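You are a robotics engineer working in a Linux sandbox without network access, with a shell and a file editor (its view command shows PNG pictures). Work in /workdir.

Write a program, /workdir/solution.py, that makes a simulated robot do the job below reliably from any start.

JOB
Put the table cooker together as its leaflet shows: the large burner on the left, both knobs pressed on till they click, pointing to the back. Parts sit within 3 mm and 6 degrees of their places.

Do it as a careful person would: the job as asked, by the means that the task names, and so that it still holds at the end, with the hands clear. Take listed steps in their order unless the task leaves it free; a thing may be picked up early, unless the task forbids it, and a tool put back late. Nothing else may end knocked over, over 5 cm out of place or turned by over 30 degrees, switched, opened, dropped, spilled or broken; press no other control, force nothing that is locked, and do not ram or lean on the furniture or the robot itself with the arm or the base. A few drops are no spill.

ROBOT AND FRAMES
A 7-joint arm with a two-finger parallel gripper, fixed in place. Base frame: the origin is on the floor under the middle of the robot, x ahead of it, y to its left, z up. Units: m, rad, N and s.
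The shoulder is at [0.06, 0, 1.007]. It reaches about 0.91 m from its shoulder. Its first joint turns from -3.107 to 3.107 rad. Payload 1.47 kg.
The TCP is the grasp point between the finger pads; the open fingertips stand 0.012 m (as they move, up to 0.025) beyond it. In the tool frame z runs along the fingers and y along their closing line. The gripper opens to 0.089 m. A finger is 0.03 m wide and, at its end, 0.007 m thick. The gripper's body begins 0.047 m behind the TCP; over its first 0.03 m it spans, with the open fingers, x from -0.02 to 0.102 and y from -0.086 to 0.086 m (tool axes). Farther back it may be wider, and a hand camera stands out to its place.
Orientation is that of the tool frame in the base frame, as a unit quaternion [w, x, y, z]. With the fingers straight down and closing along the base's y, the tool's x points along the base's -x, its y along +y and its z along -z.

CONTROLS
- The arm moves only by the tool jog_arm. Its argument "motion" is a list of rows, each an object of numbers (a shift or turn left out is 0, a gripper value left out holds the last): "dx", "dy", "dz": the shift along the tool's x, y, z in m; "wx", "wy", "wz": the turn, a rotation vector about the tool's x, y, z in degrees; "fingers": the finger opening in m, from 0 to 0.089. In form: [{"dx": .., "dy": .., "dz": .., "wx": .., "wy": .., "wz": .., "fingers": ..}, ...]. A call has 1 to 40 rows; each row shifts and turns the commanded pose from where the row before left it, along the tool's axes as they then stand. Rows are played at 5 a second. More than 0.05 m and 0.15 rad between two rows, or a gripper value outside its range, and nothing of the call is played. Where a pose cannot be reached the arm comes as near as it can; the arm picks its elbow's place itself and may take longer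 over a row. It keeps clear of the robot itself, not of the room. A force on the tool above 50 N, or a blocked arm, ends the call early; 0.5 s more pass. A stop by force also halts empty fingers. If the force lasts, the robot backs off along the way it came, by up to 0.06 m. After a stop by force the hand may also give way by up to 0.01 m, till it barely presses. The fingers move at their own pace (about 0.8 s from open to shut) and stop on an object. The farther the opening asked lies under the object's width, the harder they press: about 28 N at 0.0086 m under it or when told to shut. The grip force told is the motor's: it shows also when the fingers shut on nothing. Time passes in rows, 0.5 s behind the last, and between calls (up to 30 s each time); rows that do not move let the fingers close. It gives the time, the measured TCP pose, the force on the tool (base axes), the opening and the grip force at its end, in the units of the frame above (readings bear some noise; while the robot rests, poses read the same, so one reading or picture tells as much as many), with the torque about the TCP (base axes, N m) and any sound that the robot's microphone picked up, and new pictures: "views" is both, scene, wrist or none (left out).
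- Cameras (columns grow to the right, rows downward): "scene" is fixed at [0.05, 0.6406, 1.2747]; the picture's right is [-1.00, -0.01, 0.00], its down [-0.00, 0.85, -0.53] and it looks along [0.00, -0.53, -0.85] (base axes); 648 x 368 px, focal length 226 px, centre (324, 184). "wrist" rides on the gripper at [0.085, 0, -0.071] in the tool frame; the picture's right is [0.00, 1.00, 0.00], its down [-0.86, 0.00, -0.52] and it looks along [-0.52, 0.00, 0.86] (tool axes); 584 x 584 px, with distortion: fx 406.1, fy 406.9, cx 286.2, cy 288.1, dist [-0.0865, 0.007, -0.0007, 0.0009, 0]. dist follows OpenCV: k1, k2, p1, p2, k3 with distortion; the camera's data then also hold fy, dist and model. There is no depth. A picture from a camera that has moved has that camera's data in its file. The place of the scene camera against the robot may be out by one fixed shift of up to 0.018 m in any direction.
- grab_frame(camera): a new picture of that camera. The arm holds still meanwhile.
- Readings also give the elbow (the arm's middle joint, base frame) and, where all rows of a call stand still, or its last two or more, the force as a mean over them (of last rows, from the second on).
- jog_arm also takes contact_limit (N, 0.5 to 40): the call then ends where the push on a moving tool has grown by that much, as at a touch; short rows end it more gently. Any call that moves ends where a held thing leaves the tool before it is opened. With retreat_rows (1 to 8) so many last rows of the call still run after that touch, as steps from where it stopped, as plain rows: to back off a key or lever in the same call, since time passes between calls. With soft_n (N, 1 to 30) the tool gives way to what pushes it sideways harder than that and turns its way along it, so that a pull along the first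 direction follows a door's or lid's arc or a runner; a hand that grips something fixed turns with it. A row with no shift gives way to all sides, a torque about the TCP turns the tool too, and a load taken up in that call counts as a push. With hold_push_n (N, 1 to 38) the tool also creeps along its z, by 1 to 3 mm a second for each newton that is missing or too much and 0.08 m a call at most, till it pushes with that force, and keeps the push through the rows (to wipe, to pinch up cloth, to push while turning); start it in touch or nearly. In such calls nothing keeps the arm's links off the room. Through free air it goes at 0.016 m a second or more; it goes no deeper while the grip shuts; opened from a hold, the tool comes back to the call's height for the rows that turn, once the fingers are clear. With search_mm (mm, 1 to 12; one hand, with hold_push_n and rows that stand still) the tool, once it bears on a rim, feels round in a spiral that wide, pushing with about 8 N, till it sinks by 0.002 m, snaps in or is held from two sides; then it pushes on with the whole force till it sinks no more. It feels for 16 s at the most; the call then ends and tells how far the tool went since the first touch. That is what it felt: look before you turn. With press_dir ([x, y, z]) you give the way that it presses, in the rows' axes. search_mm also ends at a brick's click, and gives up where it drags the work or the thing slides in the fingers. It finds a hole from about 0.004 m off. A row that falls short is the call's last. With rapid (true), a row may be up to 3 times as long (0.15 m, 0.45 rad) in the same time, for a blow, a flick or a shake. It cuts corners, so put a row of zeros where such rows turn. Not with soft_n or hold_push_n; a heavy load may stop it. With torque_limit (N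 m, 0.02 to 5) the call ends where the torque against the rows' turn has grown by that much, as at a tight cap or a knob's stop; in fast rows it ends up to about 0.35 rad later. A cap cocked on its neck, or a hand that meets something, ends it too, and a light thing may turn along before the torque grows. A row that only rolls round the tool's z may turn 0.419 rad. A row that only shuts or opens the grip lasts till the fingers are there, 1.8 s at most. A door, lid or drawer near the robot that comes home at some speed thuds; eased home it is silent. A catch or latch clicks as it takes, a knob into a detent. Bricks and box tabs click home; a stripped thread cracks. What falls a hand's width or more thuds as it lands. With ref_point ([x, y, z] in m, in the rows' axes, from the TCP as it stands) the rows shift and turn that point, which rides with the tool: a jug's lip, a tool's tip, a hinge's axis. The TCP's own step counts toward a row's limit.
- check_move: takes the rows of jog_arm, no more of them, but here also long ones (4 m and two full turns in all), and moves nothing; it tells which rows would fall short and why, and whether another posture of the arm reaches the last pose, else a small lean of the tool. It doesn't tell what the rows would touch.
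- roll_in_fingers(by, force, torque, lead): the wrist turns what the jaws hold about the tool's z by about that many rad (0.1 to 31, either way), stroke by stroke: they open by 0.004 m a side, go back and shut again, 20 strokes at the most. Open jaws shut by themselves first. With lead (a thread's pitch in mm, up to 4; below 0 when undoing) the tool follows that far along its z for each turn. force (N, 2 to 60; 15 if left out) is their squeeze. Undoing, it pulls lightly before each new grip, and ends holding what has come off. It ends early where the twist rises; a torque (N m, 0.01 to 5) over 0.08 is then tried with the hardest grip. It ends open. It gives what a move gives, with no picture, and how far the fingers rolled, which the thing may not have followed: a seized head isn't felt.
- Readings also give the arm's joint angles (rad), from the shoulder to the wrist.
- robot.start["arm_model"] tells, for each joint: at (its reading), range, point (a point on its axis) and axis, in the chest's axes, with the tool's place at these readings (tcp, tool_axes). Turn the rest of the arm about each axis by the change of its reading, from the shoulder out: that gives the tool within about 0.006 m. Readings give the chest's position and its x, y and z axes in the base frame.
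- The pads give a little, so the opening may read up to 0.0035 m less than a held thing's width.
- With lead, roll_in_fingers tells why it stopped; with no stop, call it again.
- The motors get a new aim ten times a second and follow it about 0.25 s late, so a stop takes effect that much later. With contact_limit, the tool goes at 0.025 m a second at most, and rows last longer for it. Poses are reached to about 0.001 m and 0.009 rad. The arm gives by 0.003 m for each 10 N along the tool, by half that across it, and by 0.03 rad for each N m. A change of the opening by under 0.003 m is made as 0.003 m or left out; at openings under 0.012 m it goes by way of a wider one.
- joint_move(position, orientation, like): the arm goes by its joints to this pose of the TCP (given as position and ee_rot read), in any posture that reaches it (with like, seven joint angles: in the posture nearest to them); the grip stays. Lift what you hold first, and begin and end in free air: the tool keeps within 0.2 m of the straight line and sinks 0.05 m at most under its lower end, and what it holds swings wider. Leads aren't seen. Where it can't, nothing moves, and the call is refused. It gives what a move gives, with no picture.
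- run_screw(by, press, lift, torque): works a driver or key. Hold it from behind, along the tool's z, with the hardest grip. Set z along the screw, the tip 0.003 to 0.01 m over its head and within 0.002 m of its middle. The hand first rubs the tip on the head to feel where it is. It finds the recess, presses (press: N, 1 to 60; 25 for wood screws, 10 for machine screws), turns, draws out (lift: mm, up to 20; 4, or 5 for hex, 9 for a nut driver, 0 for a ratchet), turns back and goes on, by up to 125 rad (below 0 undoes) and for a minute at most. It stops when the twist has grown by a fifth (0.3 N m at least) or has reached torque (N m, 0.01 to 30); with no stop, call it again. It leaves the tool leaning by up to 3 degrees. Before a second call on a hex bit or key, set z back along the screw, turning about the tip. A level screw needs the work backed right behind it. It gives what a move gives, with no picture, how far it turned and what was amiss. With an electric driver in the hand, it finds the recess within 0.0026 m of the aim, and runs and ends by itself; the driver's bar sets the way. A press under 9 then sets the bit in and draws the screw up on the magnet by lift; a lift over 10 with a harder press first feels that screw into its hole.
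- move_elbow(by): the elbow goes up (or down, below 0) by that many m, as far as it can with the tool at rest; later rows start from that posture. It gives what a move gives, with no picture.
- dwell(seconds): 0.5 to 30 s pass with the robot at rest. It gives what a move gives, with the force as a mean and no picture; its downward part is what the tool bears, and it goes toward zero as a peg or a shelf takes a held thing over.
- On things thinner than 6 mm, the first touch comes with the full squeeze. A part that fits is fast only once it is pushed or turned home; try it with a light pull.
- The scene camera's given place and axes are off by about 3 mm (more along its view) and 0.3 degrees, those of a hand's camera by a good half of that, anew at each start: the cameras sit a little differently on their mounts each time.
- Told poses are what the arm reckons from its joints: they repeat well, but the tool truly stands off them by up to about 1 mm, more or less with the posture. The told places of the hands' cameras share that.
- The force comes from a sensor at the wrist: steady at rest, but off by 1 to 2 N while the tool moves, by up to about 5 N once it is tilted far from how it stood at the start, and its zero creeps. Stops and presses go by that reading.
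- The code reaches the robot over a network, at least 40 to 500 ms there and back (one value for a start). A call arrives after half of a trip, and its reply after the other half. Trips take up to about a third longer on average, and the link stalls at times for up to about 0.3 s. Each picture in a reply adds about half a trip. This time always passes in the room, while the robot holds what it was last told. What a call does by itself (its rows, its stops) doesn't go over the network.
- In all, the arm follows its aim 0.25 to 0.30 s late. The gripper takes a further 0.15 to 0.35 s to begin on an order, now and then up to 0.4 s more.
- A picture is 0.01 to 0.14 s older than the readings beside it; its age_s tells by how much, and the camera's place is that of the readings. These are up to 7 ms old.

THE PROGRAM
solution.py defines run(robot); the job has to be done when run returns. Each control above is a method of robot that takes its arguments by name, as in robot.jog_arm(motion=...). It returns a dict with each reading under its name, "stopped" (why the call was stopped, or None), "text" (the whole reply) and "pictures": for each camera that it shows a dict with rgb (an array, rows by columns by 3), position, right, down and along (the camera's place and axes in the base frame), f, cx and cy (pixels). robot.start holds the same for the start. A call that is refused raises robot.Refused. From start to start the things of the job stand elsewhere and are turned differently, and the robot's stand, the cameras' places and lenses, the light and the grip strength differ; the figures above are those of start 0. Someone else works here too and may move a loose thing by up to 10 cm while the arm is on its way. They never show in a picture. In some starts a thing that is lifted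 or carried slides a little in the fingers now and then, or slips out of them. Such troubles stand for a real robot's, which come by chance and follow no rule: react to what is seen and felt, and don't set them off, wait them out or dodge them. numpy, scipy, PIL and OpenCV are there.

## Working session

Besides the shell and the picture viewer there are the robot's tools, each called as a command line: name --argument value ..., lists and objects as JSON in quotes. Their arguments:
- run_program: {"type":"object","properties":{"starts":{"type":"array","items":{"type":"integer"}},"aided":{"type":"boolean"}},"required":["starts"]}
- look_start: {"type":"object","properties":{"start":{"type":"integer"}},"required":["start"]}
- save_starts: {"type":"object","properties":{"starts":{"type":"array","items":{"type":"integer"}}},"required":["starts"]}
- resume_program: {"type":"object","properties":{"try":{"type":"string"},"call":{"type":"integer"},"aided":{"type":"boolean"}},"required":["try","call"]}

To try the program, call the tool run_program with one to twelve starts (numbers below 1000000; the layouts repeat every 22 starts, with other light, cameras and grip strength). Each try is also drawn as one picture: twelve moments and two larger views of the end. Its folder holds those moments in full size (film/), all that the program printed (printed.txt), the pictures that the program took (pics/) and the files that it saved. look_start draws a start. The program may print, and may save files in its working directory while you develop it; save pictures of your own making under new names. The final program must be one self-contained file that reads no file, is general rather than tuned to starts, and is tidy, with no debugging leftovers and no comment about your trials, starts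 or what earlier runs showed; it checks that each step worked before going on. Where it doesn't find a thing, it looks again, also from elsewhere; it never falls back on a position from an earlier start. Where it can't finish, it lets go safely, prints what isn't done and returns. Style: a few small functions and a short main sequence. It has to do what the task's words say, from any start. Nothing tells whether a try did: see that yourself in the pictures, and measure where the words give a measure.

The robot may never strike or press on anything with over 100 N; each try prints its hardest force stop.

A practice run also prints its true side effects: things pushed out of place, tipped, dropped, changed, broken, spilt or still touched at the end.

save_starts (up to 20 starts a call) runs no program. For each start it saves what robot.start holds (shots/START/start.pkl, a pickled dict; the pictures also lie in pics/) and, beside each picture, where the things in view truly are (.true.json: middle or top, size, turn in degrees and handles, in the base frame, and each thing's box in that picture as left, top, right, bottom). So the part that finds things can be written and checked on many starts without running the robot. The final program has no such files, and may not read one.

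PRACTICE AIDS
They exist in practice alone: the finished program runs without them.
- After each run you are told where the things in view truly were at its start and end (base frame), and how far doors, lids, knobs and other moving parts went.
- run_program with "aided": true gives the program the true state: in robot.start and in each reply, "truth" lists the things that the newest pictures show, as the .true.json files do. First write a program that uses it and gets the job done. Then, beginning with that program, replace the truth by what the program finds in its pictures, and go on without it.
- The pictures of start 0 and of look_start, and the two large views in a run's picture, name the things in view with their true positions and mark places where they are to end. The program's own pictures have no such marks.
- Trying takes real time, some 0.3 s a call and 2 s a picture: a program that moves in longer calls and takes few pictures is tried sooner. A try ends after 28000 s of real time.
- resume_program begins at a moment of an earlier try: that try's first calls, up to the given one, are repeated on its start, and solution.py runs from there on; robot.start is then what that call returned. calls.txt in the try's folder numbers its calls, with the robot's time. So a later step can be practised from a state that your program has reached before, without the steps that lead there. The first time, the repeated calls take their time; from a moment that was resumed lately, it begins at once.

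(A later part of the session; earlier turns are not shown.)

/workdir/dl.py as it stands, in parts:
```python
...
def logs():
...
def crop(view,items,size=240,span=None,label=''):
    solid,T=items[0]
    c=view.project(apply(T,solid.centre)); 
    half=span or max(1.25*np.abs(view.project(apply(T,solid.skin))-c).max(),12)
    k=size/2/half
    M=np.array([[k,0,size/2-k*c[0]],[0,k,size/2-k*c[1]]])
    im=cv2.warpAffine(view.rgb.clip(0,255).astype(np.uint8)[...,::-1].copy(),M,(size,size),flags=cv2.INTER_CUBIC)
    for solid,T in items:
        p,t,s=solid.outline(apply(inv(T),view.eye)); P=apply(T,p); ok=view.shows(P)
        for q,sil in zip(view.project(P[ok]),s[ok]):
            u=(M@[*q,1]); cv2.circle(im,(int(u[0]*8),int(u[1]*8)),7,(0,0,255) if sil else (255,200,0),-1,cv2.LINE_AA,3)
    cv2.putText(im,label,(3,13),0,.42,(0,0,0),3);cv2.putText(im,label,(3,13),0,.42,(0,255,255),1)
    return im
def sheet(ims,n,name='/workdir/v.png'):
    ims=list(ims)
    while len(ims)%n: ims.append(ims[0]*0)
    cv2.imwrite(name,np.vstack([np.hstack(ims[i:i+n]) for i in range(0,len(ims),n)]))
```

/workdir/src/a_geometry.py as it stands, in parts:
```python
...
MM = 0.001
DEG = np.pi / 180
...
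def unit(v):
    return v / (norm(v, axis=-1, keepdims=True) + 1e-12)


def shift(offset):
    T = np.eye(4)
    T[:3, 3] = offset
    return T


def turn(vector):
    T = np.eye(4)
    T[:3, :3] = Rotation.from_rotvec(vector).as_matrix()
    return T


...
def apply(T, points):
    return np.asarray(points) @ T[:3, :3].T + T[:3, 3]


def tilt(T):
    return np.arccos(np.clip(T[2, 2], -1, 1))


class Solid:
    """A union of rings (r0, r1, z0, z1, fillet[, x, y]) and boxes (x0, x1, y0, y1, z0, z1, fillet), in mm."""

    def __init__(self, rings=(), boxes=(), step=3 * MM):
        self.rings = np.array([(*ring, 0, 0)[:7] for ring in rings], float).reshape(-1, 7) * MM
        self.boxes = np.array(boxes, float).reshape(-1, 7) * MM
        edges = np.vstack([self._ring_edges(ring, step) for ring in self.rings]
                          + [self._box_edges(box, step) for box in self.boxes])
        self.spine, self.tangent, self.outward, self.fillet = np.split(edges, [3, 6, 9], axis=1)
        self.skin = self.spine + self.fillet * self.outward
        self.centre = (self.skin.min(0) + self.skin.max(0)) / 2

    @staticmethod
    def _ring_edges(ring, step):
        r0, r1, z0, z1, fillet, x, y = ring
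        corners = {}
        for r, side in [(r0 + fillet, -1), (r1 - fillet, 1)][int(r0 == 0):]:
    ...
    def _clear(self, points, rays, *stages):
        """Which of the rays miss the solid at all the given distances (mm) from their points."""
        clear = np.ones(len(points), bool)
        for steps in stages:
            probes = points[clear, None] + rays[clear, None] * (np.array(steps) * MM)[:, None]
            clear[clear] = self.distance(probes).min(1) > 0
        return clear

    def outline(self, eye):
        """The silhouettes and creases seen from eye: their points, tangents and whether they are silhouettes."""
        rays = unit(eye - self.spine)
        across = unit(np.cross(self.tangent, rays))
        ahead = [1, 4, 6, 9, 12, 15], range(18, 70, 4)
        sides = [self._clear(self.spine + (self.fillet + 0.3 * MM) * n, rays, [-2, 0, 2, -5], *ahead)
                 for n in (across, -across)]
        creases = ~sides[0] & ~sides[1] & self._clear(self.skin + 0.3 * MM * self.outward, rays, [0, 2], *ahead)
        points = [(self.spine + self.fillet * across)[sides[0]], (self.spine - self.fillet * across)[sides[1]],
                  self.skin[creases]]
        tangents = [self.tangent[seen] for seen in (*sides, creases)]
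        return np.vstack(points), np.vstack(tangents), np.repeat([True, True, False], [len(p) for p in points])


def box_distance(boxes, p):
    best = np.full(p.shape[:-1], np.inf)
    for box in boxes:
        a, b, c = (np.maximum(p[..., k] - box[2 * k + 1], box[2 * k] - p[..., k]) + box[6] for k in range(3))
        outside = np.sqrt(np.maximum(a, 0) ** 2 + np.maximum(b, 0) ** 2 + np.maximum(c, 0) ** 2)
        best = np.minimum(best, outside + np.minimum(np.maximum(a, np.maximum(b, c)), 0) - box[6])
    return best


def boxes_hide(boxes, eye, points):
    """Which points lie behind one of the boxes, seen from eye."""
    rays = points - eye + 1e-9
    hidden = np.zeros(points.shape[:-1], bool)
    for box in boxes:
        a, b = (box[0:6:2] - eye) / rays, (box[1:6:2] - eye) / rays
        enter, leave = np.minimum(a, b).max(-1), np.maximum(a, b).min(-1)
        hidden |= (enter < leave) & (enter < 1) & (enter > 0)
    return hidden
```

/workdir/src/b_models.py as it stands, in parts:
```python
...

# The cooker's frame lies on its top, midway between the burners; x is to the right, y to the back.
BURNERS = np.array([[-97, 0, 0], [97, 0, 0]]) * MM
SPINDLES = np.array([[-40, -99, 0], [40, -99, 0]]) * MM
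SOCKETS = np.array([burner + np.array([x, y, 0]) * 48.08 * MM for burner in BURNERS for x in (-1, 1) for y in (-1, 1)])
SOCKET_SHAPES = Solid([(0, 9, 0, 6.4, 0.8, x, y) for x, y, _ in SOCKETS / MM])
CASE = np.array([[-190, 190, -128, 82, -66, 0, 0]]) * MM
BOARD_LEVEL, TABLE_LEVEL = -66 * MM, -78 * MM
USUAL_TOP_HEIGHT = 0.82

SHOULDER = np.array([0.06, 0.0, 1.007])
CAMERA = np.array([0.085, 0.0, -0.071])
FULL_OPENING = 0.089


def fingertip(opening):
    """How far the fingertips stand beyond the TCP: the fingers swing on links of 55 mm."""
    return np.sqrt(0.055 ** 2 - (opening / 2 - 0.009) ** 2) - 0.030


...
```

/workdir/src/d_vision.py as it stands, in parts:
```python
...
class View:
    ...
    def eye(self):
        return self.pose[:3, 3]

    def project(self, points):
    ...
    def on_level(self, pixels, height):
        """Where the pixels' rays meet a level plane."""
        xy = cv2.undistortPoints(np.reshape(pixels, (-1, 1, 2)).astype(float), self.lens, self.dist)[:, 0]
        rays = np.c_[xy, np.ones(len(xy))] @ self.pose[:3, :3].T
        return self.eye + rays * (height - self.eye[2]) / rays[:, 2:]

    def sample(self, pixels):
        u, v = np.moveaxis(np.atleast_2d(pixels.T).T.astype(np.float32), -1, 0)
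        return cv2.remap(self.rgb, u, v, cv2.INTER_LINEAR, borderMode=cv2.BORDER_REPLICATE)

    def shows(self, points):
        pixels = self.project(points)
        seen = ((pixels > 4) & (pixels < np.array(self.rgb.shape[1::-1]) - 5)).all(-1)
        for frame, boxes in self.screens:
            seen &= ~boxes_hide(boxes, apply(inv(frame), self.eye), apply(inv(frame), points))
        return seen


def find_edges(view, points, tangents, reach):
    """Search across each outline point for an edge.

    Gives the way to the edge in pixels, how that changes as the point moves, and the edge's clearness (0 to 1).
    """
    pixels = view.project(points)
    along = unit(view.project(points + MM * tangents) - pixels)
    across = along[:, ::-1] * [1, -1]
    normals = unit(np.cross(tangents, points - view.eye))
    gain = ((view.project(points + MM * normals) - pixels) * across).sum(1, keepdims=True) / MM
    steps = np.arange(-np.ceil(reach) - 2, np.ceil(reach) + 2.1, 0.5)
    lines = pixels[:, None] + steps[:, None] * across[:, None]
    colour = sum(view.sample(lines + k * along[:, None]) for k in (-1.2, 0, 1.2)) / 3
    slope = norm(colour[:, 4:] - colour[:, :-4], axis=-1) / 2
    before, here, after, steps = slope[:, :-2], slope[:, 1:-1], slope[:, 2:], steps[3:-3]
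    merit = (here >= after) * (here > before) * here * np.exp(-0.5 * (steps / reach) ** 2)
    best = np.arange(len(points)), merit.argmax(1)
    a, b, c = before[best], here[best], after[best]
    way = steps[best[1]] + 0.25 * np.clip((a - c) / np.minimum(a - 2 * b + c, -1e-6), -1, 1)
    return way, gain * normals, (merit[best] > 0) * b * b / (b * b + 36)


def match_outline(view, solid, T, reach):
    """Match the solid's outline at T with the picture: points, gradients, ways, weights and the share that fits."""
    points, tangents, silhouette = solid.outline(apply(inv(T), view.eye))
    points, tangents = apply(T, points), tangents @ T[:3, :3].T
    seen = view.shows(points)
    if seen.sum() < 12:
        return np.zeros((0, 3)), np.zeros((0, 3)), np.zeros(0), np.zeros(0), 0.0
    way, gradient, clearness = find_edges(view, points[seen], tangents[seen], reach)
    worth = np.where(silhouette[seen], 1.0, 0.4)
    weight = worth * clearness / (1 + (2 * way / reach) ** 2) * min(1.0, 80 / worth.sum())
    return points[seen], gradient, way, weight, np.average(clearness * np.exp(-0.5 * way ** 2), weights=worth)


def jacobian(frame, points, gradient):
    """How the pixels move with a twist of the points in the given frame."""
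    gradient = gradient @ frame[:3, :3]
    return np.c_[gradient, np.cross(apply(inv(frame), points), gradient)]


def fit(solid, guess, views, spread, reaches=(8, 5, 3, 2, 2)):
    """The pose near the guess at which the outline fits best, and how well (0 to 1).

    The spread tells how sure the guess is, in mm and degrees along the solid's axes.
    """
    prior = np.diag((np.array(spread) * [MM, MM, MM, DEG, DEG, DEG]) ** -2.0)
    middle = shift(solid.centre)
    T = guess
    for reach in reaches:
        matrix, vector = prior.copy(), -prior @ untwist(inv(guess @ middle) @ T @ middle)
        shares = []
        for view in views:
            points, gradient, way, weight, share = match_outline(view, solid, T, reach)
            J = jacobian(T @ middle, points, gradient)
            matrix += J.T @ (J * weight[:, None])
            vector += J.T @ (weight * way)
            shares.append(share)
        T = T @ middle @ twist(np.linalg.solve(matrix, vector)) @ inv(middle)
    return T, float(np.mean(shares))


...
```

```bash
cd /workdir && python - <<'E'
s=open('src/b_models.py').read()
head=s[:s.index('# The cooker\'s frame')]
grip=s[s.index('SHOULDER ='):]
new=head+'''# The cooker's frame lies on its top, midway between the burners; x is to the right, y to the back.
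BURNERS = np.array([[-97, 0, 0], [97, 0, 0]]) * MM
SPINDLES = np.array([[-40, -99, 0], [40, -99, 0]]) * MM
SOCKETS = np.array([burner + np.array([x, y, 0]) * 48.08 * MM for burner in BURNERS for x in (-1, 1) for y in (-1, 1)])
SOCKET_SHAPES = Solid([(0, 9, 0, 6.4, 0.8, x, y) for x, y, _ in SOCKETS / MM])
FITTINGS = Solid([(0, 9, 0, 6.4, 0.8, x, y) for x, y, _ in SOCKETS / MM]
                 + [(13.5, 21, 0, 15, 0.5, x, y) for x, y, _ in BURNERS / MM]
                 + [(0, r, 0, top, 0.5, x, y) for x, y, _ in SPINDLES / MM for r, top in ((7, 7.5), (3, 16))])
FURNITURE = np.array([[-190, 190, -128, 86, -100, 0, 0],  # the cooker's case
                      [-450, 450, -239, 96, -100, -66, 0],  # the board
                      [-900, 900, -500, 500, -200, -78, 0],  # the table
                      [-900, 900, 185, 500, -100, 200, 0]]) * MM  # where the leaflets stand
USUAL_TOP_HEIGHT = 0.82

'''+grip+'''

def hold(point, width, pitch=0, slide=0, depth=0, cant=0, spin=0, cost=0.0):
    """A way to hold a part (mm, degrees): the tool's pose in the part's frame, the width held and a cost.

    The point lies between the pads, that deep from their tips and slid that far from their middle.
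    """
    axes = turn(Z * spin * DEG) @ turn(X * cant * DEG) @ turn(-Y * pitch * DEG) @ turn(X * np.pi)
    tool = shift(np.array(point) * MM) @ axes @ shift([slide * MM, 0, depth * MM - fingertip(width * MM)])
    return tool, width * MM, cost + (pitch / 30) ** 2


def upright_holds(width, bottom, slide=8, spins=(0,)):
    """Holds from above in which the fingers' lowest corners stay just over the height bottom."""
    return [hold((0, 0, bottom + 1.3), width, pitch, slide * np.sign(pitch),
                 -(15 - slide) * np.tan(abs(pitch) * DEG), spin=spin)
            for pitch in (0, 7, 14, 21, 28, -7, -14, -21) for spin in spins]


@dataclass(eq=False)
class Part:
    name: str
    solid: Solid
    colour: str
    face: tuple  # inner radius, outer radius and height (mm) of the round face that shows from above
    holds: list
    seats: list  # where its origin belongs, in the cooker's frame
    entry: float  # how far above its seat it begins to engage
    symmetry: int = 0  # in how many turns about its axis it looks the same; 0 if it is round
    rests: tuple = ()  # the tilts at which it can lie on its side


def burner_base(size, radius, burner):
    solid = Solid([(0, 12.5, 0, 13, 0.5), (0, radius, 13, 24.2, 0.5), (0, 11.1, 22, 40.6, 1), (0, 7.9, 40.4, 41, 0.3)])
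    sideways = [hold((0, 0, 19), 2 * radius, pitch, depth=8, cost=2 - (pitch / 30) ** 2 + abs(pitch) / 90)
                for pitch in range(-150, 151, 15)]
    rests = np.arctan2(13, radius - 12.5), np.arctan2(15.5, 11 - radius)
    return Part(f"{size} burner base", solid, "steel", (9, radius, 24), upright_holds(22, 25.5, 4) + sideways,
                [burner + MM * Z], 14 * MM, rests=rests)


def flame_ring(size, radius, burner):
    return Part(f"{size} flame ring", Solid([(12.3, radius, 0, 9.8, 0.3)]), "brass", (12, radius, 10),
                upright_holds(2 * radius, 0.3), [burner + 25 * MM * Z], 17 * MM)


def burner_cap(size, radius, burner):
    return Part(f"{size} burner cap", Solid([(0, radius, 0, 7.5, 0.8)]), "black", (0, radius, 8),
                upright_holds(2 * radius, 0), [burner + 35 * MM * Z], 7 * MM)


DISH = Part("drip dish", Solid([(21.8, 44, 0, 2.7, 0.3), (47, 50.6, 11.2, 13.2, 0.8)]), "steel", (22, 50, 10),
            [hold((0, -side * 45.3, 5.8), 6, cant=side * 18) for side in (-1, 1)], list(BURNERS), 15 * MM)
SUPPORT = Part("pan support",
               Solid([(64.6, 70.2, 21.8, 27.4, 2.8)]
                     + [(0, 3.5, 0, 57, 0.5, 68 * x, 68 * y) for x, y in ((1, 0), (0, 1), (-1, 0), (0, -1))],
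                     [(*ends, -2.5, 2.5, 46.6, 57.8, 0.5) for ends in ((33, 69), (-69, -33))]
                     + [(-2.5, 2.5, *ends, 46.6, 57.8, 0.5) for ends in ((33, 69), (-69, -33))]),
               "black", (65, 70, 25),
               [hold((side * (48 - abs(pitch) / 5), 0, 52), 5, pitch, depth=9)
                for pitch in range(-24, 41, 8) for side in (-1, 1)], list(BURNERS), 7 * MM, symmetry=4)
BEZEL = Part("knob bezel", Solid([(8, 20.8, 0, 7.5, 0.3)]), "steel", (8, 21, 8), upright_holds(41.6, 0),
             list(SPINDLES), 16 * MM)
KNOB = Part("gas knob",
            Solid([(0, 16.9, 0, 8.5, 0.8)], [(-5.3, 5.3, -16.5, 16.5, 5, 25.7, 1.6), (-1.5, 1.5, 2.7, 15.9, 25.5, 26.1, 0.3)]),
            "black", (0, 17, 9), upright_holds(11, 9, 0, spins=(90, -90)), list(SPINDLES + 8 * MM * Z), 9 * MM, symmetry=1)
LEAFLET_ORDER = [DISH, burner_base("large", 28.6, BURNERS[0]), burner_base("small", 21.6, BURNERS[1]),
                 flame_ring("large", 28.7, BURNERS[0]), flame_ring("small", 21.8, BURNERS[1]),
                 burner_cap("large", 29, BURNERS[0]), burner_cap("small", 22, BURNERS[1]), SUPPORT, BEZEL, KNOB]
'''
open('src/b_models.py','w').write(new)
E
cat > src/e_parts.py <<'E'


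# ---------------------------------------------------------------- finding the parts

FLAT, LOOSE = (6, 6, 0.1, 0.05, 0.05, 20), (6, 6, 6, 15, 15, 20)


@dataclass(eq=False)
class Thing:
    part: Part
    pose: np.ndarray
    score: float = 1.0

    @property
    def centre(self):
        return apply(self.pose, self.part.solid.centre)

    @property
    def points(self):
        return apply(self.pose, self.part.solid.skin)


def ground(x, y):
    """The height of the case, the board or the table, in the cooker's frame."""
    return np.select([(x > box[0]) & (x < box[1]) & (y > box[2]) & (y < box[3]) for box in FURNITURE[:2]],
                     FURNITURE[:2, 5], FURNITURE[2, 5])


def colours(rgb, wood):
    """Which samples may be brass, black or steel, judged against the board's wood."""
    r, g, b = np.moveaxis(np.log(rgb / wood + 0.02), -1, 0)
    brass = b - g < -0.2
    steel = (b - g > 0.1) & (g - r - 0.6 * (b - g) < 0.115) & (g > -0.95)
    return {"brass": brass, "black": (g < -0.6) & ~brass, "steel": steel, "bright": g > 0.12}


def likely_places(view, parts, cooker, wood):
    """Where the picture shows a round patch of a part's size and colour: (strength, part, point)."""
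    x, y = np.meshgrid(np.arange(-640, 640, 2) * MM, np.arange(-340, 200, 2) * MM)
    grid = apply(cooker, np.dstack([x, y, ground(x, y) + 12 * MM]))
    seen = view.shows(grid)
    masks = colours(view.sample(view.project(grid)), wood)
    masks["steel"] &= ~(masks["bright"] & (ground(x, y) == 0))
    radii = 2 * np.hypot(*np.mgrid[-45:46, -45:46])
    height = view.eye[2] - grid[..., 2].min()
    for part in parts:
        inner, outer = np.array(part.face[:2]) * height / (height - (part.face[2] - 12) * MM)
        face = (radii >= inner) & (radii <= outer)
        around = (radii > outer + 3) & (radii < outer + 8)
        match = cv2.filter2D(np.float32(masks[part.colour] & seen), -1, face / face.sum() - around / around.sum())
        match = cv2.GaussianBlur(match, (0, 0), 1)
        for i, j in np.argwhere((match > 0.3) & (match == cv2.dilate(match, np.ones((21, 21))))):
            level = grid[i, j, 2] + (part.face[2] - 12) * MM
            yield match[i, j], part, view.on_level(view.project(grid[i, j]), level)[0]


def guesses(part, point):
    """Poses in which the part may lie with its face at the point, each with its spread."""
    origin = point - part.face[2] * MM * Z
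    spins = np.arange(0, 360 / part.symmetry, 45 / part.symmetry ** 0.5) if part.symmetry else [0]
    leans = [(0, 0)] + [(25 * DEG, way) for way in range(0, 360, 60) if part.face[1] < 40]
    leans += [(rest, way) for rest in part.rests for way in range(0, 360, 30)]
    for spin in spins:
        yield shift(origin) @ turn(Z * spin * DEG), FLAT
        for lean, way in leans:
            axes = turn(lean * np.array([np.cos(way * DEG), np.sin(way * DEG), 0])) @ turn(Z * spin * DEG)
            yield shift(origin + part.solid.centre) @ axes @ shift(-part.solid.centre), LOOSE


def judge(part, guess, views, spread, wood):
    """Fit the part near the guess and score it by its edges and its colour."""
    pose, share = fit(part.solid, guess, views, spread)
    inside = apply(pose, part.solid.skin - 2.5 * MM * part.solid.outward)
    hits = np.concatenate([colours(view.sample(view.project(inside)), wood)[part.colour][view.shows(inside), 0]
                           for view in views])
    return Thing(part, pose, share * min(1.0, 0.4 + np.mean(hits)) if len(hits) else 0.0)


def recognise(part, point, views, wood):
    """The best of all the ways in which the part may lie there."""
    rough = [(*fit(part.solid, guess, views, spread, (8, 4, 2)), spread) for guess, spread in guesses(part, point)]
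    rough.sort(key=lambda entry: -entry[1])
    flat, loose = ([judge(part, pose, views, spread, wood) for pose, _, spread in
                    [entry for entry in rough if entry[2] is kind][:2]] for kind in (FLAT, LOOSE))
    return max(flat + loose, key=lambda thing: thing.score + 0.04 * (thing in flat))


def find_parts(views, parts, cooker, wood):
    """All the parts that the views show."""
    places = sorted((place for view in views for place in likely_places(view, parts, cooker, wood)),
                    key=lambda place: -place[0])
    tried, things = [], []
    for _, part, point in places:
        if not any(other is part and norm(spot - point) < 12 * MM for other, spot in tried):
            tried.append((part, point))
            things.append(recognise(part, point, [view for view in views if view.shows(point)] or views, wood))
    kept = []
    for thing in sorted(things, key=lambda thing: -thing.score):
        if thing.score > 0.4 and all(norm(thing.centre - other.centre) > 22 * MM for other in kept):
            kept.append(thing)
    return kept


def wood_colour(views, cooker):
    x, y = np.meshgrid(np.r_[-440:-250:10, 250:440:10] * MM, np.arange(-220, 80, 10) * MM)
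    board = apply(cooker, np.dstack([x, y, ground(x, y)]))
    return np.median(np.vstack([view.sample(view.project(board))[view.shows(board)] for view in views]), axis=0)
E
cat > t5.py <<'E'
from dl import *
import sys
from multiprocessing import Pool
cv2.setNumThreads(1)
LL=list(logs())
def job(i):
    L=LL[i]; C=L['cooker']; o=[]
    for l in L['log']: l['view'].screens.append((C,FURNITURE[:1]))
    wood=wood_colour(L['survey'],C); t0=time.time()
    F=find_parts(L['survey'],LEAFLET_ORDER,C,wood)
    o.append(f"== {L['start']} {time.time()-t0:.1f}s")
    sc=[]
    for t,v in L['close']:
        m=[f for f in F if norm(f.centre-t['centre'])<.02]
        if not m or m[0].part.name!=t['name']: o.append(f"  MISS {t['name']} tilt {t['tilt']} {[(f.part.name,round(f.score,2)) for f in m]}")
        else:
            F.remove(m[0]); sc.append(m[0].score); e=norm(m[0].centre-t['centre'])/MM
            if e>5 or abs(tilt(m[0].pose)/DEG-t['tilt'])>6: o.append(f"  off {t['name']} {e:.1f} tilt {t['tilt']} {tilt(m[0].pose)/DEG:.0f} {m[0].score:.2f}")
    o.append('  scores '+str(np.sort(sc).round(2)[:5]))
    o.append('  false '+' | '.join(f"{f.part.name} {(apply(inv(C),f.centre)/MM).round()} T{tilt(f.pose)/DEG:.0f} {f.score:.2f}" for f in F))
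    return '\n'.join(o)
with Pool(2) as p:
    for r in p.imap(job,range(len(LL))): print(r,flush=True)
E
export OMP_NUM_THREADS=1 OPENBLAS_NUM_THREADS=1; time python t5.py
```

```text
== 15 102.5s
  MISS small burner cap tilt 33 [('gas knob', 0.44)]
  scores [0.47 0.67 0.71 0.73 0.74]
  false small burner cap [-175. -247.  -83.] T25 0.59 | knob bezel [-605.  108.  -75.] T46 0.57 | gas knob [-469.  -18.  -69.] T6 0.56 | knob bezel [-641. -271.  -75.] T58 0.55 | small burner cap [ -33. -202.  -79.] T33 0.53 | small burner base [-105.   -1.    9.] T25 0.53 | knob bezel [-412. -132.  -70.] T64 0.47 | small burner cap [ 260. -102.  -75.] T43 0.47 | knob bezel [89. -0.  5.] T23 0.45 | gas knob [-163. -239.  -61.] T19 0.44 | gas knob [-115. -297.  -77.] T25 0.43 | large burner cap [-245. -115.  -69.] T13 0.43 | gas knob [353.  71. -55.] T32 0.41
== 2 101.4s
  off drip dish 10.6 tilt 13 0 0.41
  scores [0.41 0.72 0.74 0.74 0.74]
  false knob bezel [-603. -257.  -76.] T53 0.89 | small burner base [ 130. -295.  -63.] T74 0.57 | large burner base [522. -83. -94.] T129 0.57 | gas knob [336. 110. -62.] T26 0.56 | large burner base [615.  93. -69.] T128 0.52 | large burner cap [ 111. -315.  -87.] T26 0.51 | knob bezel [-412. -108.  -66.] T70 0.47 | gas knob [290. 118. -65.] T43 0.45 | small burner base [-103.   -3.   15.] T128 0.44 | large burner base [103.  -4.  22.] T143 0.44 | small burner base [ 613. -246.  -67.] T127 0.43 | knob bezel [115.   1.   1.] T16 0.42 | knob bezel [-644. -268.  -77.] T59 0.42 | knob bezel [89.  0.  4.] T0 0.42 | knob bezel [-609.  104.  -82.] T45 0.41 | large burner base [ 443. -142.  -52.] T152 0.40
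== 0 82.0s
  MISS pan support tilt 7 []
  scores [0.44 0.7  0.7  0.72 0.72]
  false small burner cap [  64. -312.  -70.] T53 0.55 | large burner base [-90.   2.  -2.] T145 0.49 | small burner base [94. -3.  8.] T126 0.44 | gas knob [ -72. -306.  -74.] T65 0.43 | large burner base [ 469. -197.  -59.] T132 0.42
== 11 83.3s
  off small burner base 3.5 tilt 125 50 0.59
  scores [0.59 0.66 0.68 0.68 0.7 ]
  false large burner cap [-201. -236.  -83.] T28 0.53 | small burner base [594.  67. -59.] T55 0.52 | small burner cap [ -33. -257.  -80.] T32 0.49 | small burner base [-105.   -4.   13.] T25 0.49 | gas knob [-496.   -3.  -66.] T6 0.46 | large burner cap [  66. -308.  -70.] T19 0.44 | knob bezel [-450. -203.  -76.] T53 0.43 | small burner base [91. -4. 15.] T18 0.41 | large burner base [-84.  -4.  19.] T138 0.41
== 13 85.9s
  scores [0.63 0.68 0.69 0.7  0.71]
  false small burner cap [ -32. -201.  -77.] T36 0.46 | small burner base [613.  71. -64.] T124 0.45 | small burner base [-105.   -4.   14.] T24 0.45 | small burner base [92. -8. 32.] T14 0.44 | small burner cap [421.  43. -48.] T24 0.42 | large burner base [-465. -207.  -63.] T134 0.42 | large burner base [98. -0.  4.] T138 0.42
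== 18 91.2s
  MISS pan support tilt 7 []
  off small burner base 16.8 tilt 0 16 0.84
  scores [0.71 0.71 0.72 0.73 0.73]
  false gas knob [-483.   17.  -52.] T17 0.54 | large burner base [98. -2.  9.] T143 0.51 | small burner cap [ -33. -201.  -77.] T36 0.49 | knob bezel [-453. -219.  -67.] T53 0.47 | gas knob [  71. -289.  -52.] T24 0.47 | gas knob [ -62. -288.  -47.] T20 0.46 | small burner cap [-418.   91.  -63.] T32 0.46 | small burner base [ 95. -13.  39.] T60 0.46 | small burner base [-105.   -3.   12.] T24 0.45 | small burner base [-616.   83.  -69.] T126 0.43 | knob bezel [-386. -181.  -69.] T69 0.42
== 20 89.5s
  MISS drip dish tilt 11 []
  scores [0.72 0.72 0.72 0.73 0.75]
  false small burner base [ 503. -238.  -68.] T133 0.52 | small burner cap [ -32. -201.  -77.] T36 0.52 | gas knob [-497.   -1.  -69.] T34 0.51 | small burner base [-595.   71.  -53.] T53 0.49 | small burner base [-454. -220.  -37.] T129 0.49 | gas knob [-492.  -84.  -65.] T0 0.47 | knob bezel [90.  1. -1.] T13 0.45 | large burner base [-98. -11.  34.] T141 0.44 | knob bezel [114.  -0.   3.] T19 0.44 | small burner base [594.  63. -55.] T49 0.43 | knob bezel [-450. -132.  -73.] T53 0.43 | knob bezel [-81.   2.  -1.] T5 0.43 | gas knob [-431.   11.  -62.] T40 0.43 | large burner base [99. -9. 31.] T140 0.42 | gas knob [  58. -294.  -66.] T24 0.42 | small burner base [ 471. -235.  -36.] T132 0.41
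== 21 90.8s
  MISS pan support tilt 0 []
  scores [0.64 0.66 0.7  0.74 0.76]
  false gas knob [-280.   80.  -61.] T26 0.57 | small burner cap [ -32. -201.  -76.] T35 0.48 | gas knob [496.  77. -74.] T29 0.47 | large burner base [-96. -14.  42.] T139 0.47 | knob bezel [115.   1.   0.] T19 0.47 | knob bezel [-81.   2.  -2.] T5 0.45 | small burner base [-105.   -4.   10.] T59 0.44 | knob bezel [89. -1.  5.] T21 0.44 | gas knob [  88. -292.  -60.] T56 0.44 | small burner base [ -36. -292.  -52.] T134 0.41 | small burner base [-445. -229.  -39.] T130 0.41
== 5 84.9s
  scores [0.44 0.7  0.71 0.73 0.76]
  false small burner cap [ -33. -201.  -77.] T35 0.55 | small burner base [-97.  -4.  19.] T23 0.51 | large burner base [97. -1.  7.] T142 0.48 | knob bezel [-606.   81.  -75.] T41 0.47 | small burner base [-593.   62.  -54.] T53 0.47 | gas knob [-479.  -53.  -67.] T18 0.46 | knob bezel [ 462. -126.  -74.] T53 0.45 | large burner cap [-240.  -31.  -70.] T7 0.43 | gas knob [  40. -337.  -63.] T50 0.43 | gas knob [368.  59. -51.] T33 0.42 | small burner base [-448. -283.  -45.] T123 0.40 | gas knob [262. -38. -53.] T17 0.40
== 9 75.2s
  scores [0.47 0.54 0.66 0.73 0.74]
  false gas knob [-304.  102.  -53.] T0 0.67 | gas knob [448.  86. -52.] T60 0.65 | gas knob [-355.   96.  -58.] T48 0.55 | knob bezel [-601.   70.  -72.] T46 0.51 | knob bezel [90. -0. -0.] T7 0.48 | large burner base [-90. -10.  33.] T140 0.48 | gas knob [  23. -296.  -71.] T41 0.45 | knob bezel [-105.   -3.    9.] T14 0.43 | gas knob [ 173. -292.  -61.] T21 0.42 | gas knob [  54. -297.  -74.] T40 0.41 | knob bezel [116.  -2.   9.] T21 0.41
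real	7m30.084s
user	14m43.900s
sys	0m3.217s
```

```bash
cd /workdir && python - <<'E'
s=open('src/e_parts.py').read()
s=s[:s.index('def likely_places')]+'''def likely_places(view, parts, cooker, wood):
    """Where the picture shows a round patch of a part's size and colour, as things lying flat."""
    x, y = np.meshgrid(np.arange(-600, 600, 2) * MM, np.arange(-310, 190, 2) * MM)
    grid = apply(cooker, np.dstack([x, y, ground(x, y) + 12 * MM]))
    seen = view.shows(grid)
    masks = colours(view.sample(view.project(grid)), wood)
    masks["steel"] &= ~(masks["bright"] & (ground(x, y) == 0))
    radii = 2 * np.hypot(*np.mgrid[-45:46, -45:46])
    height = view.eye[2] - grid[..., 2].min()
    for part in parts:
        inner, outer = np.array(part.face[:2]) * height / (height - (part.face[2] - 12) * MM)
        face = (radii >= inner) & (radii <= outer)
        around = (radii > outer + 3) & (radii < outer + 8)
        match = cv2.filter2D(np.float32(masks[part.colour] & seen), -1, face / face.sum() - around / around.sum())
        match = cv2.GaussianBlur(match, (0, 0), 0.7)
        for i, j in np.argwhere((match > 0.2) & (match == cv2.dilate(match, np.ones((21, 21))))):
            point = view.on_level(view.project(grid[i, j]), grid[i, j, 2] + (part.face[2] - 12) * MM)[0]
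            yield Thing(part, shift(point - part.face[2] * MM * Z), match[i, j])


def distinct(things, apart=15 * MM):
    """The things, best first, without those that lie at the place of a better one."""
    kept = []
    for thing in sorted(things, key=lambda thing: -thing.score):
        if all(norm((thing.centre - other.centre)[:2]) > apart for other in kept):
            kept.append(thing)
    return kept


def flat_poses(lead):
    part = lead.part
    spins = np.arange(0, 360 / part.symmetry, 45 / part.symmetry ** 0.5) if part.symmetry else [0]
    return [lead.pose @ turn(Z * spin * DEG) for spin in spins]


def leaning_poses(lead):
    part = lead.part
    leans = [(0, 0)] + [(min(25, 500 / part.face[1]) * DEG, way) for way in range(0, 360, 60)]
    leans += [(rest, way) for rest in part.rests for way in range(0, 360, 30)]
    middle = shift(part.solid.centre)
    return [pose @ middle @ turn(lean * np.array([np.cos(way * DEG), np.sin(way * DEG), 0])) @ inv(middle)
            for pose in flat_poses(lead) for lean, way in leans]


def best_fit(part, guesses, spread, views, cooker, wood):
    """Fit the part from the best of the guesses; score it by its edges, its colour and how it meets the ground."""
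    if len(guesses) > 3:
        rough = sorted((fit(part.solid, guess, views, spread, (8, 4, 2)) for guess in guesses), key=lambda r: -r[1])
        guesses = [pose for pose, _ in rough[:3]]
    things = []
    for guess in guesses:
        pose, share = fit(part.solid, guess, views, spread)
        inside = apply(pose, part.solid.skin - 2.5 * MM * part.solid.outward)
        hits = [colours(view.sample(view.project(inside)), wood)[part.colour][:, 0] & view.shows(inside)
                for view in views]
        gap = box_distance(FURNITURE, apply(inv(cooker) @ pose, part.solid.skin)).min()
        resting = np.interp(gap / MM, [-8, -2, 2, 8], [0.3, 1, 1, 0.85])
        things.append(Thing(part, pose, share * min(1.0, 0.4 + np.mean(hits, axis=1).max()) * resting))
    return max(things, key=lambda thing: thing.score)


def recognise(lead, views, cooker, wood):
    """The best of all the ways in which the part may lie near the lead."""
    flat = best_fit(lead.part, flat_poses(lead), FLAT, views, cooker, wood)
    leaning = best_fit(lead.part, leaning_poses(lead), LOOSE, views, cooker, wood)
    return leaning if leaning.score > flat.score + 0.05 else flat


def leads_in(views, parts, cooker, wood):
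    """Places worth a close look, the likeliest first."""
    fixed = apply(cooker, np.vstack([BURNERS, SPINDLES]))
    places = [place for view in views for place in likely_places(view, parts, cooker, wood)
              if norm((fixed - place.centre)[:, :2], axis=1).min() > 20 * MM]
    places = [place for part in parts for place in distinct(p for p in places if p.part is part)[:8]]
    fits = [best_fit(place.part, flat_poses(place), FLAT, [view for view in views if view.shows(place.centre)] or views,
                     cooker, wood) for place in places]
    sure = distinct(thing for thing in fits if thing.score > 0.6)
    return sure + [place for place in places if all(norm(place.centre - thing.centre) > 25 * MM for thing in sure)]


'''+s[s.index('def wood_colour'):]
open('src/e_parts.py','w').write(s)
s=open('src/d_vision.py').read()
s=s.replace('''        for frame, boxes in self.screens:
            seen &= ~boxes_hide(boxes, apply(inv(frame), self.eye), apply(inv(frame), points))
        return seen''','''        seen = np.array(seen)
        for frame, boxes in self.screens:
            local = inv(frame)
            seen[seen] = ~boxes_hide(boxes, apply(local, self.eye), apply(local, points[seen]))
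        return seen''')
open('src/d_vision.py','w').write(s)
s=open('src/a_geometry.py').read()
s=s[:s.index('def boxes_hide')]+'''def boxes_hide(boxes, eye, points):
    """Which points lie behind one of the boxes, seen from eye."""
    rays = (points - eye + 1e-9).T
    a, b = (boxes[:, 0:6:2] - eye)[..., None] / rays, (boxes[:, 1:6:2] - eye)[..., None] / rays
    enter, leave = np.minimum(a, b).max(1), np.maximum(a, b).min(1)
    return ((enter < leave) & (enter < 1) & (enter > 0)).any(0)
'''
open('src/a_geometry.py','w').write(s)
E
cat > t5.py <<'E'
from dl import *
import sys
from multiprocessing import Pool
cv2.setNumThreads(1)
LL=list(logs())
def job(i):
    L=LL[i]; C=L['cooker']; o=[]
    for l in L['log']: l['view'].screens.append((C,FURNITURE[:1]))
    wood=wood_colour(L['survey'],C); t0=time.time()
    F=leads_in(L['survey'],LEAFLET_ORDER,C,wood)
    o.append(f"== {L['start']} {time.time()-t0:.1f}s {len(F)}")
    for t,v in L['close']:
        K=[f for f in F if f.part.name==t['name']]
        m=[k for k,f in enumerate(K) if norm(f.centre-t['centre'])<.025]
        if not m or m[0]>=len(K[0].part.seats): o.append(f"  {t['name']} tilt {t['tilt']} rank {m} {[round(f.score,2) for f in K]} {[(f.part.name,round(f.score,2)) for f in F if norm(f.centre-t['centre'])<.025]}")
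    return '\n'.join(o)
with Pool(2) as p:
    for r in p.imap(job,range(len(LL))): print(r,flush=True)
E
export OMP_NUM_THREADS=1 OPENBLAS_NUM_THREADS=1; time python t5.py
```

```text
== 15 6.0s 45
== 2 5.8s 43
== 0 4.7s 42
== 11 5.9s 51
== 13 5.6s 44
== 18 5.0s 44
== 20 5.8s 51
== 21 6.4s 49
== 5 4.7s 45
== 9 4.9s 45
real	0m35.345s
user	0m58.380s
sys	0m2.900s
```

```bash
cd /workdir && cat > t6.py <<'E'
from dl import *
import sys
from multiprocessing import Pool
cv2.setNumThreads(1)
LL=[L for L in logs() if L['start'] in (2,11,15,18,20,21)]
def job(i):
    L=LL[i]; C=L['cooker']; o=[f"== {L['start']}"]
    for l in L['log']: l['view'].screens.append((C,FURNITURE[:1]))
    wood=wood_colour(L['survey'],C); line=''
    for t,v in L['close']:
        part=[p for p in LEAFLET_ORDER if p.name==t['name']][0]; t0=time.time()
        res=[]
        for p in [part]+[p for p in LEAFLET_ORDER if p.colour==part.colour and p is not part and p not in (DISH,SUPPORT) and part not in (DISH,SUPPORT)]:
            P=[x for x in distinct(x for w in v[:1] for x in likely_places(w,[p],C,wood)) if norm(x.centre-t['centre'])<.03]
            if not P:
                if p is part: res.append('NONE')
                continue
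            r=recognise(P[0],v,C,wood)
            if p is part:
                e=norm(apply(r.pose,[0,0,t['size'][2]/2])-t['centre'])/MM; dy=(np.arctan2(r.pose[1,0],r.pose[0,0])/DEG-t['yaw']-(45 if p is SUPPORT else 0)+180/max(p.symmetry,1))%(360/max(p.symmetry,1))-180/max(p.symmetry,1) if p.symmetry else 0
                bad=e>1.8 or abs(tilt(r.pose)/DEG-t['tilt'])>3 or abs(dy)>3 or r.score<.65 or t['tilt']
                res.append(f"{r.score:.2f}"+(f" [e{e:.1f} T{t['tilt']}/{tilt(r.pose)/DEG:.0f} dy{dy:.0f} {time.time()-t0:.1f}s]" if bad else ''))
            elif r.score>.45: res.append(f"as {p.name} {r.score:.2f}")
        line+=f" | {''.join(w[0] for w in t['name'].split()[:-1])+t['name'].split()[-1]} "+' '.join(res)
    return o[0]+line
with Pool(2) as p:
    for r in p.imap(job,range(len(LL))): print(r,flush=True)
E
export OMP_NUM_THREADS=1 OPENBLAS_NUM_THREADS=1; time python t6.py
```

```text
== 15 | ddish 0.79 | psupport 0.65 [e0.9 T7/7 dy-1 2.9s] | sfring 0.75 | lbbase 0.75 | sbcap 0.60 [e2.0 T33/20 dy0 0.3s] | kbezel 0.85 | gknob 0.64 [e0.6 T0/0 dy-4 1.5s] | gknob 0.73 | kbezel 0.86 | lbcap 0.94 | psupport 0.42 [e0.6 T0/0 dy7 2.2s] | sbbase 0.83 | lfring 0.68 | ddish 0.83
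== 2 | ddish 0.78 | sfring 0.72 [e0.9 T21/19 dy0 0.3s] | lbbase 0.74 | psupport 0.49 [e2.1 T0/4 dy-3 2.9s] | sbcap 0.94 | kbezel 0.85 | gknob 0.48 [e3.9 T30/9 dy-11 1.6s] | gknob 0.71 | kbezel 0.84 | lbcap 0.94 | psupport 0.82 [e0.6 T7/7 dy0 3.1s] | lfring 0.68 | sbbase 0.56 [e2.2 T125/125 dy0 1.1s] | ddish 0.11 [e10.5 T13/0 dy0 0.8s]
== 11 | ddish 0.77 | psupport 0.64 [e0.6 T7/7 dy-0 2.3s] | sfring 0.64 [e1.0 T0/0 dy0 0.3s] | lbbase 0.74 | sbcap 0.92 | kbezel 0.76 [e1.0 T23/22 dy0 0.3s] | gknob 0.38 [e2.4 T28/4 dy-178 1.7s] | gknob 0.72 [e1.1 T0/5 dy9 1.4s] | kbezel 0.84 | lbcap 0.90 | psupport 0.38 [e1.0 T0/0 dy4 3.1s] | lfring 0.73 | sbbase 0.52 [e3.4 T125/126 dy0 1.0s] | ddish 0.83
== 18 | ddish 0.72 | sfring 0.67 | psupport 0.33 [e1.0 T7/6 dy-8 3.4s] | lbbase 0.66 | sbcap 0.93 | kbezel 0.82 | gknob 0.69 | gknob 0.73 [e1.0 T0/5 dy7 1.4s] | kbezel 0.82 | lbcap 0.87 | psupport 0.51 [e1.9 T0/4 dy3 2.6s] | lfring 0.66 | ddish 0.75 | sbbase 0.80
== 20 | ddish 0.72 | psupport 0.38 [e5.7 T7/0 dy4 3.2s] | sfring 0.74 [e0.9 T24/24 dy0 0.3s] | lbbase 0.71 | sbcap 0.82 | kbezel 0.84 | gknob 0.69 | gknob 0.74 [e0.4 T0/5 dy8 1.7s] | kbezel 0.82 | psupport 0.82 [e0.8 T7/7 dy-0 3.2s] | lbcap 0.91 | sbbase 0.76 | lfring 0.66 | ddish 0.84 [e1.2 T11/11 dy0 0.6s]
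== 21 | ddish 0.79 | sfring 0.74 | lbbase 0.71 | psupport 0.42 [e1.0 T0/0 dy6 3.3s] | sbcap 0.93 | kbezel 0.79 | gknob 0.71 [e1.0 T0/4 dy-9 1.7s] | gknob 0.78 | kbezel 0.81 | sbbase 0.78 | lfring 0.71 | lbcap 0.85 [e0.8 T19/19 dy0 0.3s] | psupport 0.84 [e0.9 T7/7 dy0 2.1s] | ddish 0.82
real	1m27.133s
user	2m38.082s
sys	0m4.429s
```

```bash
cd /workdir && python - <<'E'
s=open('src/a_geometry.py').read()
s=s.replace('''    """A union of rings (r0, r1, z0, z1, fillet[, x, y]) and boxes (x0, x1, y0, y1, z0, z1, fillet), in mm."""

    def __init__(self, rings=(), boxes=(), step=3 * MM):
''','''    """A union of rings (r0, r1, z0, z1, fillet[, x, y]) and boxes (x0, x1, y0, y1, z0, z1, fillet), in mm.

    Its shade is -1 if it is darker than what lies round it and 1 if it is lighter; a mark is a solid on its top.
    """

    def __init__(self, rings=(), boxes=(), shade=0, mark=None, step=3 * MM):
        self.shade, self.mark = shade, mark
''')
a=s.index('    def outline'); b=s.index('def box_distance')
s=s[:a]+'''    def outline(self, eye):
        """The silhouettes and creases seen from eye, as rows of point, tangent, worth and shade."""
        rays = unit(eye - self.spine)
        across = unit(np.cross(self.tangent, rays))
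        ahead = [1, 4, 6, 9, 12, 15], range(18, 70, 4)
        creases, rows, ones = np.ones(len(rays), bool), [], np.ones(len(rays))
        for side in (1, -1):
            free = self._clear(self.spine + side * (self.fillet + 0.3 * MM) * across, rays, [-2, 0, 2, -5], *ahead)
            rows.append(np.c_[self.spine + side * self.fillet * across, side * self.tangent, ones, self.shade * ones][free])
            creases &= ~free
        creases[creases] = self._clear((self.skin + 0.3 * MM * self.outward)[creases], rays[creases], [0, 2], *ahead)
        rows.append(np.c_[self.skin, self.tangent, 0.4 * ones, 0 * ones][creases])
        if self.mark and unit(eye - self.mark.centre)[2] > 0.3:
            rows.append(self.mark.outline(eye))
        return np.vstack(rows)


'''+s[b:]
open('src/a_geometry.py','w').write(s)

s=open('src/d_vision.py').read()
s=s.replace('def find_edges(view, points, tangents, reach):','def find_edges(view, points, tangents, shades, reach):')
s=s.replace('''    slope = norm(colour[:, 4:] - colour[:, :-4], axis=-1) / 2
''','''    change = (colour[:, 4:] - colour[:, :-4]) / 2
    slope = norm(change, axis=-1) * (change.sum(-1) * gain * shades[:, None] >= 0)
''')
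a=s.index('    points, tangents, silhouette ='); b=s.index('def jacobian')
s=s[:a]+'''    outline = solid.outline(apply(inv(T), view.eye))
    outline = outline[view.shows(apply(T, outline[:, :3]))]
    if len(outline) < 12:
        return np.zeros((0, 3)), np.zeros((0, 3)), np.zeros(0), np.zeros(0), 0.0
    points, tangents, worth = apply(T, outline[:, :3]), outline[:, 3:6] @ T[:3, :3].T, outline[:, 6]
    way, gradient, clearness = find_edges(view, points, tangents, outline[:, 7], reach)
    weight = worth * clearness / (1 + (2 * way / reach) ** 2) * min(1.0, 80 / worth.sum())
    return points, gradient, way, weight, np.average(clearness * np.exp(-0.5 * way ** 2), weights=worth)


'''+s[b:]
s=s.replace('reaches=(8, 5, 3, 2, 2)','reaches=(10, 7, 5, 3, 3, 2, 2)')
open('src/d_vision.py','w').write(s)

s=open('src/b_models.py').read()
s=s.replace("SOCKETS / MM])\nFITT","SOCKETS / MM], shade=-1)\nFITT")
s=s.replace("(0, 11.1, 22, 40.6, 1), (0, 7.9, 40.4, 41, 0.3)])","(0, 11.1, 22, 40.6, 1)],\n                  mark=Solid([(0, 7.9, 40.6, 41, 0.2)], shade=-1))")
s=s.replace("Solid([(0, radius, 0, 7.5, 0.8)])","Solid([(0, radius, 0, 7.5, 0.8)], shade=-1)")
s=s.replace("for ends in ((33, 69), (-69, -33))]),","for ends in ((33, 69), (-69, -33))], shade=-1),")
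s=s.replace(", (-1.5, 1.5, 2.7, 15.9, 25.5, 26.1, 0.3)]),","], shade=-1,\n                  mark=Solid(boxes=[(-1.5, 1.5, 2.7, 15.9, 25.7, 26.1, 0.2)], shade=1, step=MM)),")
open('src/b_models.py','w').write(s)
s=open('src/e_parts.py').read()
s=s.replace('(8, 4, 2)','(14, 8, 4)')
open('src/e_parts.py','w').write(s)
s=open('dl.py').read()
s=s.replace("p,t,s=solid.outline(apply(inv(T),view.eye));","o=solid.outline(apply(inv(T),view.eye));p=o[:,:3];s=o[:,6]>.5;")
open('dl.py','w').write(s)
E
python - <<'E'
from dl import *
L=next(logs()); v=L['log'][-1]['view']
print(L['share'])
E
export OMP_NUM_THREADS=1 OPENBLAS_NUM_THREADS=1; time python t6.py
```

```text
0.9055169734510399
== 15 | ddish 0.79 | psupport 0.80 [e0.7 T7/7 dy-0 3.3s] | sfring 0.75 | lbbase 0.75 | sbcap 0.60 [e1.8 T33/21 dy0 0.3s] | kbezel 0.85 | gknob 0.71 | gknob 0.73 | kbezel 0.87 | lbcap 0.94 | psupport 0.76 | sbbase 0.81 | lfring 0.68 | ddish 0.83
== 2 | ddish 0.78 | sfring 0.73 [e0.9 T21/19 dy0 0.4s] | lbbase 0.74 | psupport 0.84 | sbcap 0.94 | kbezel 0.85 | gknob 0.63 [e1.0 T30/30 dy0 1.8s] | gknob 0.72 | kbezel 0.84 | lbcap 0.94 | psupport 0.76 [e0.6 T7/7 dy0 2.7s] | lfring 0.68 | sbbase 0.55 [e2.3 T125/125 dy0 0.8s] | ddish 0.80 [e0.3 T13/14 dy0 0.7s]
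== 11 | ddish 0.77 | psupport 0.81 [e0.4 T7/7 dy-0 3.0s] | sfring 0.64 [e1.0 T0/0 dy0 0.4s] | lbbase 0.73 | sbcap 0.92 | kbezel 0.78 [e0.9 T23/22 dy0 0.4s] | gknob 0.72 [e1.1 T28/27 dy-1 2.2s] | gknob 0.66 | kbezel 0.84 | lbcap 0.90 | psupport 0.78 | lfring 0.73 | sbbase 0.53 [e3.4 T125/125 dy0 1.2s] | ddish 0.83
== 18 | ddish 0.72 | sfring 0.67 | psupport 0.79 [e0.5 T7/7 dy-1 3.3s] | lbbase 0.67 | sbcap 0.93 | kbezel 0.82 | gknob 0.69 | gknob 0.69 | kbezel 0.82 | lbcap 0.87 | psupport 0.77 | lfring 0.66 | ddish 0.75 | sbbase 0.81 as knob bezel 0.56
== 20 | ddish 0.72 | psupport 0.83 [e0.6 T7/7 dy0 2.8s] | sfring 0.75 [e0.9 T24/24 dy0 0.4s] | lbbase 0.71 | sbcap 0.83 | kbezel 0.84 | gknob 0.69 | gknob 0.66 | kbezel 0.82 | psupport 0.79 [e0.8 T7/7 dy-0 3.6s] | lbcap 0.91 | sbbase 0.75 | lfring 0.66 | ddish 0.84 [e1.2 T11/11 dy0 0.9s]
== 21 | ddish 0.79 | sfring 0.74 | lbbase 0.71 | psupport 0.83 | sbcap 0.93 | kbezel 0.79 | gknob 0.67 | gknob 0.71 | kbezel 0.81 | sbbase 0.81 as knob bezel 0.53 | lfring 0.71 | lbcap 0.85 [e0.8 T19/19 dy0 0.4s] | psupport 0.81 [e0.9 T7/7 dy0 3.5s] | ddish 0.82
real	1m43.858s
user	3m8.148s
sys	0m4.131s
```

```bash
cd /workdir && cat > t7.py <<'E'
from dl import *
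ims=[]
for L in logs():
    C=L['cooker']; wood=wood_colour(L['survey'],C)
    for t,v in L['close']:
        if t['tilt']>15 and ('cap' in t['name'] or 'base' in t['name'] or 'gas' in t['name']):
            part=[p for p in LEAFLET_ORDER if p.name==t['name']][0]
            P=[x for x in distinct(likely_places(v[0],[part],C,wood)) if norm(x.centre-t['centre'])<.03]
            r=recognise(P[0],v,C,wood)
            for w in v: ims.append(crop(w,[(part.solid,r.pose)],300,label=f"{L['start']} T{t['tilt']}/{tilt(r.pose)/DEG:.0f} {r.score:.2f} {match_outline(w,part.solid,r.pose,2)[4]:.2f}"))
sheet(ims,6)
E
python t7.py
```

```text
(no output)
```

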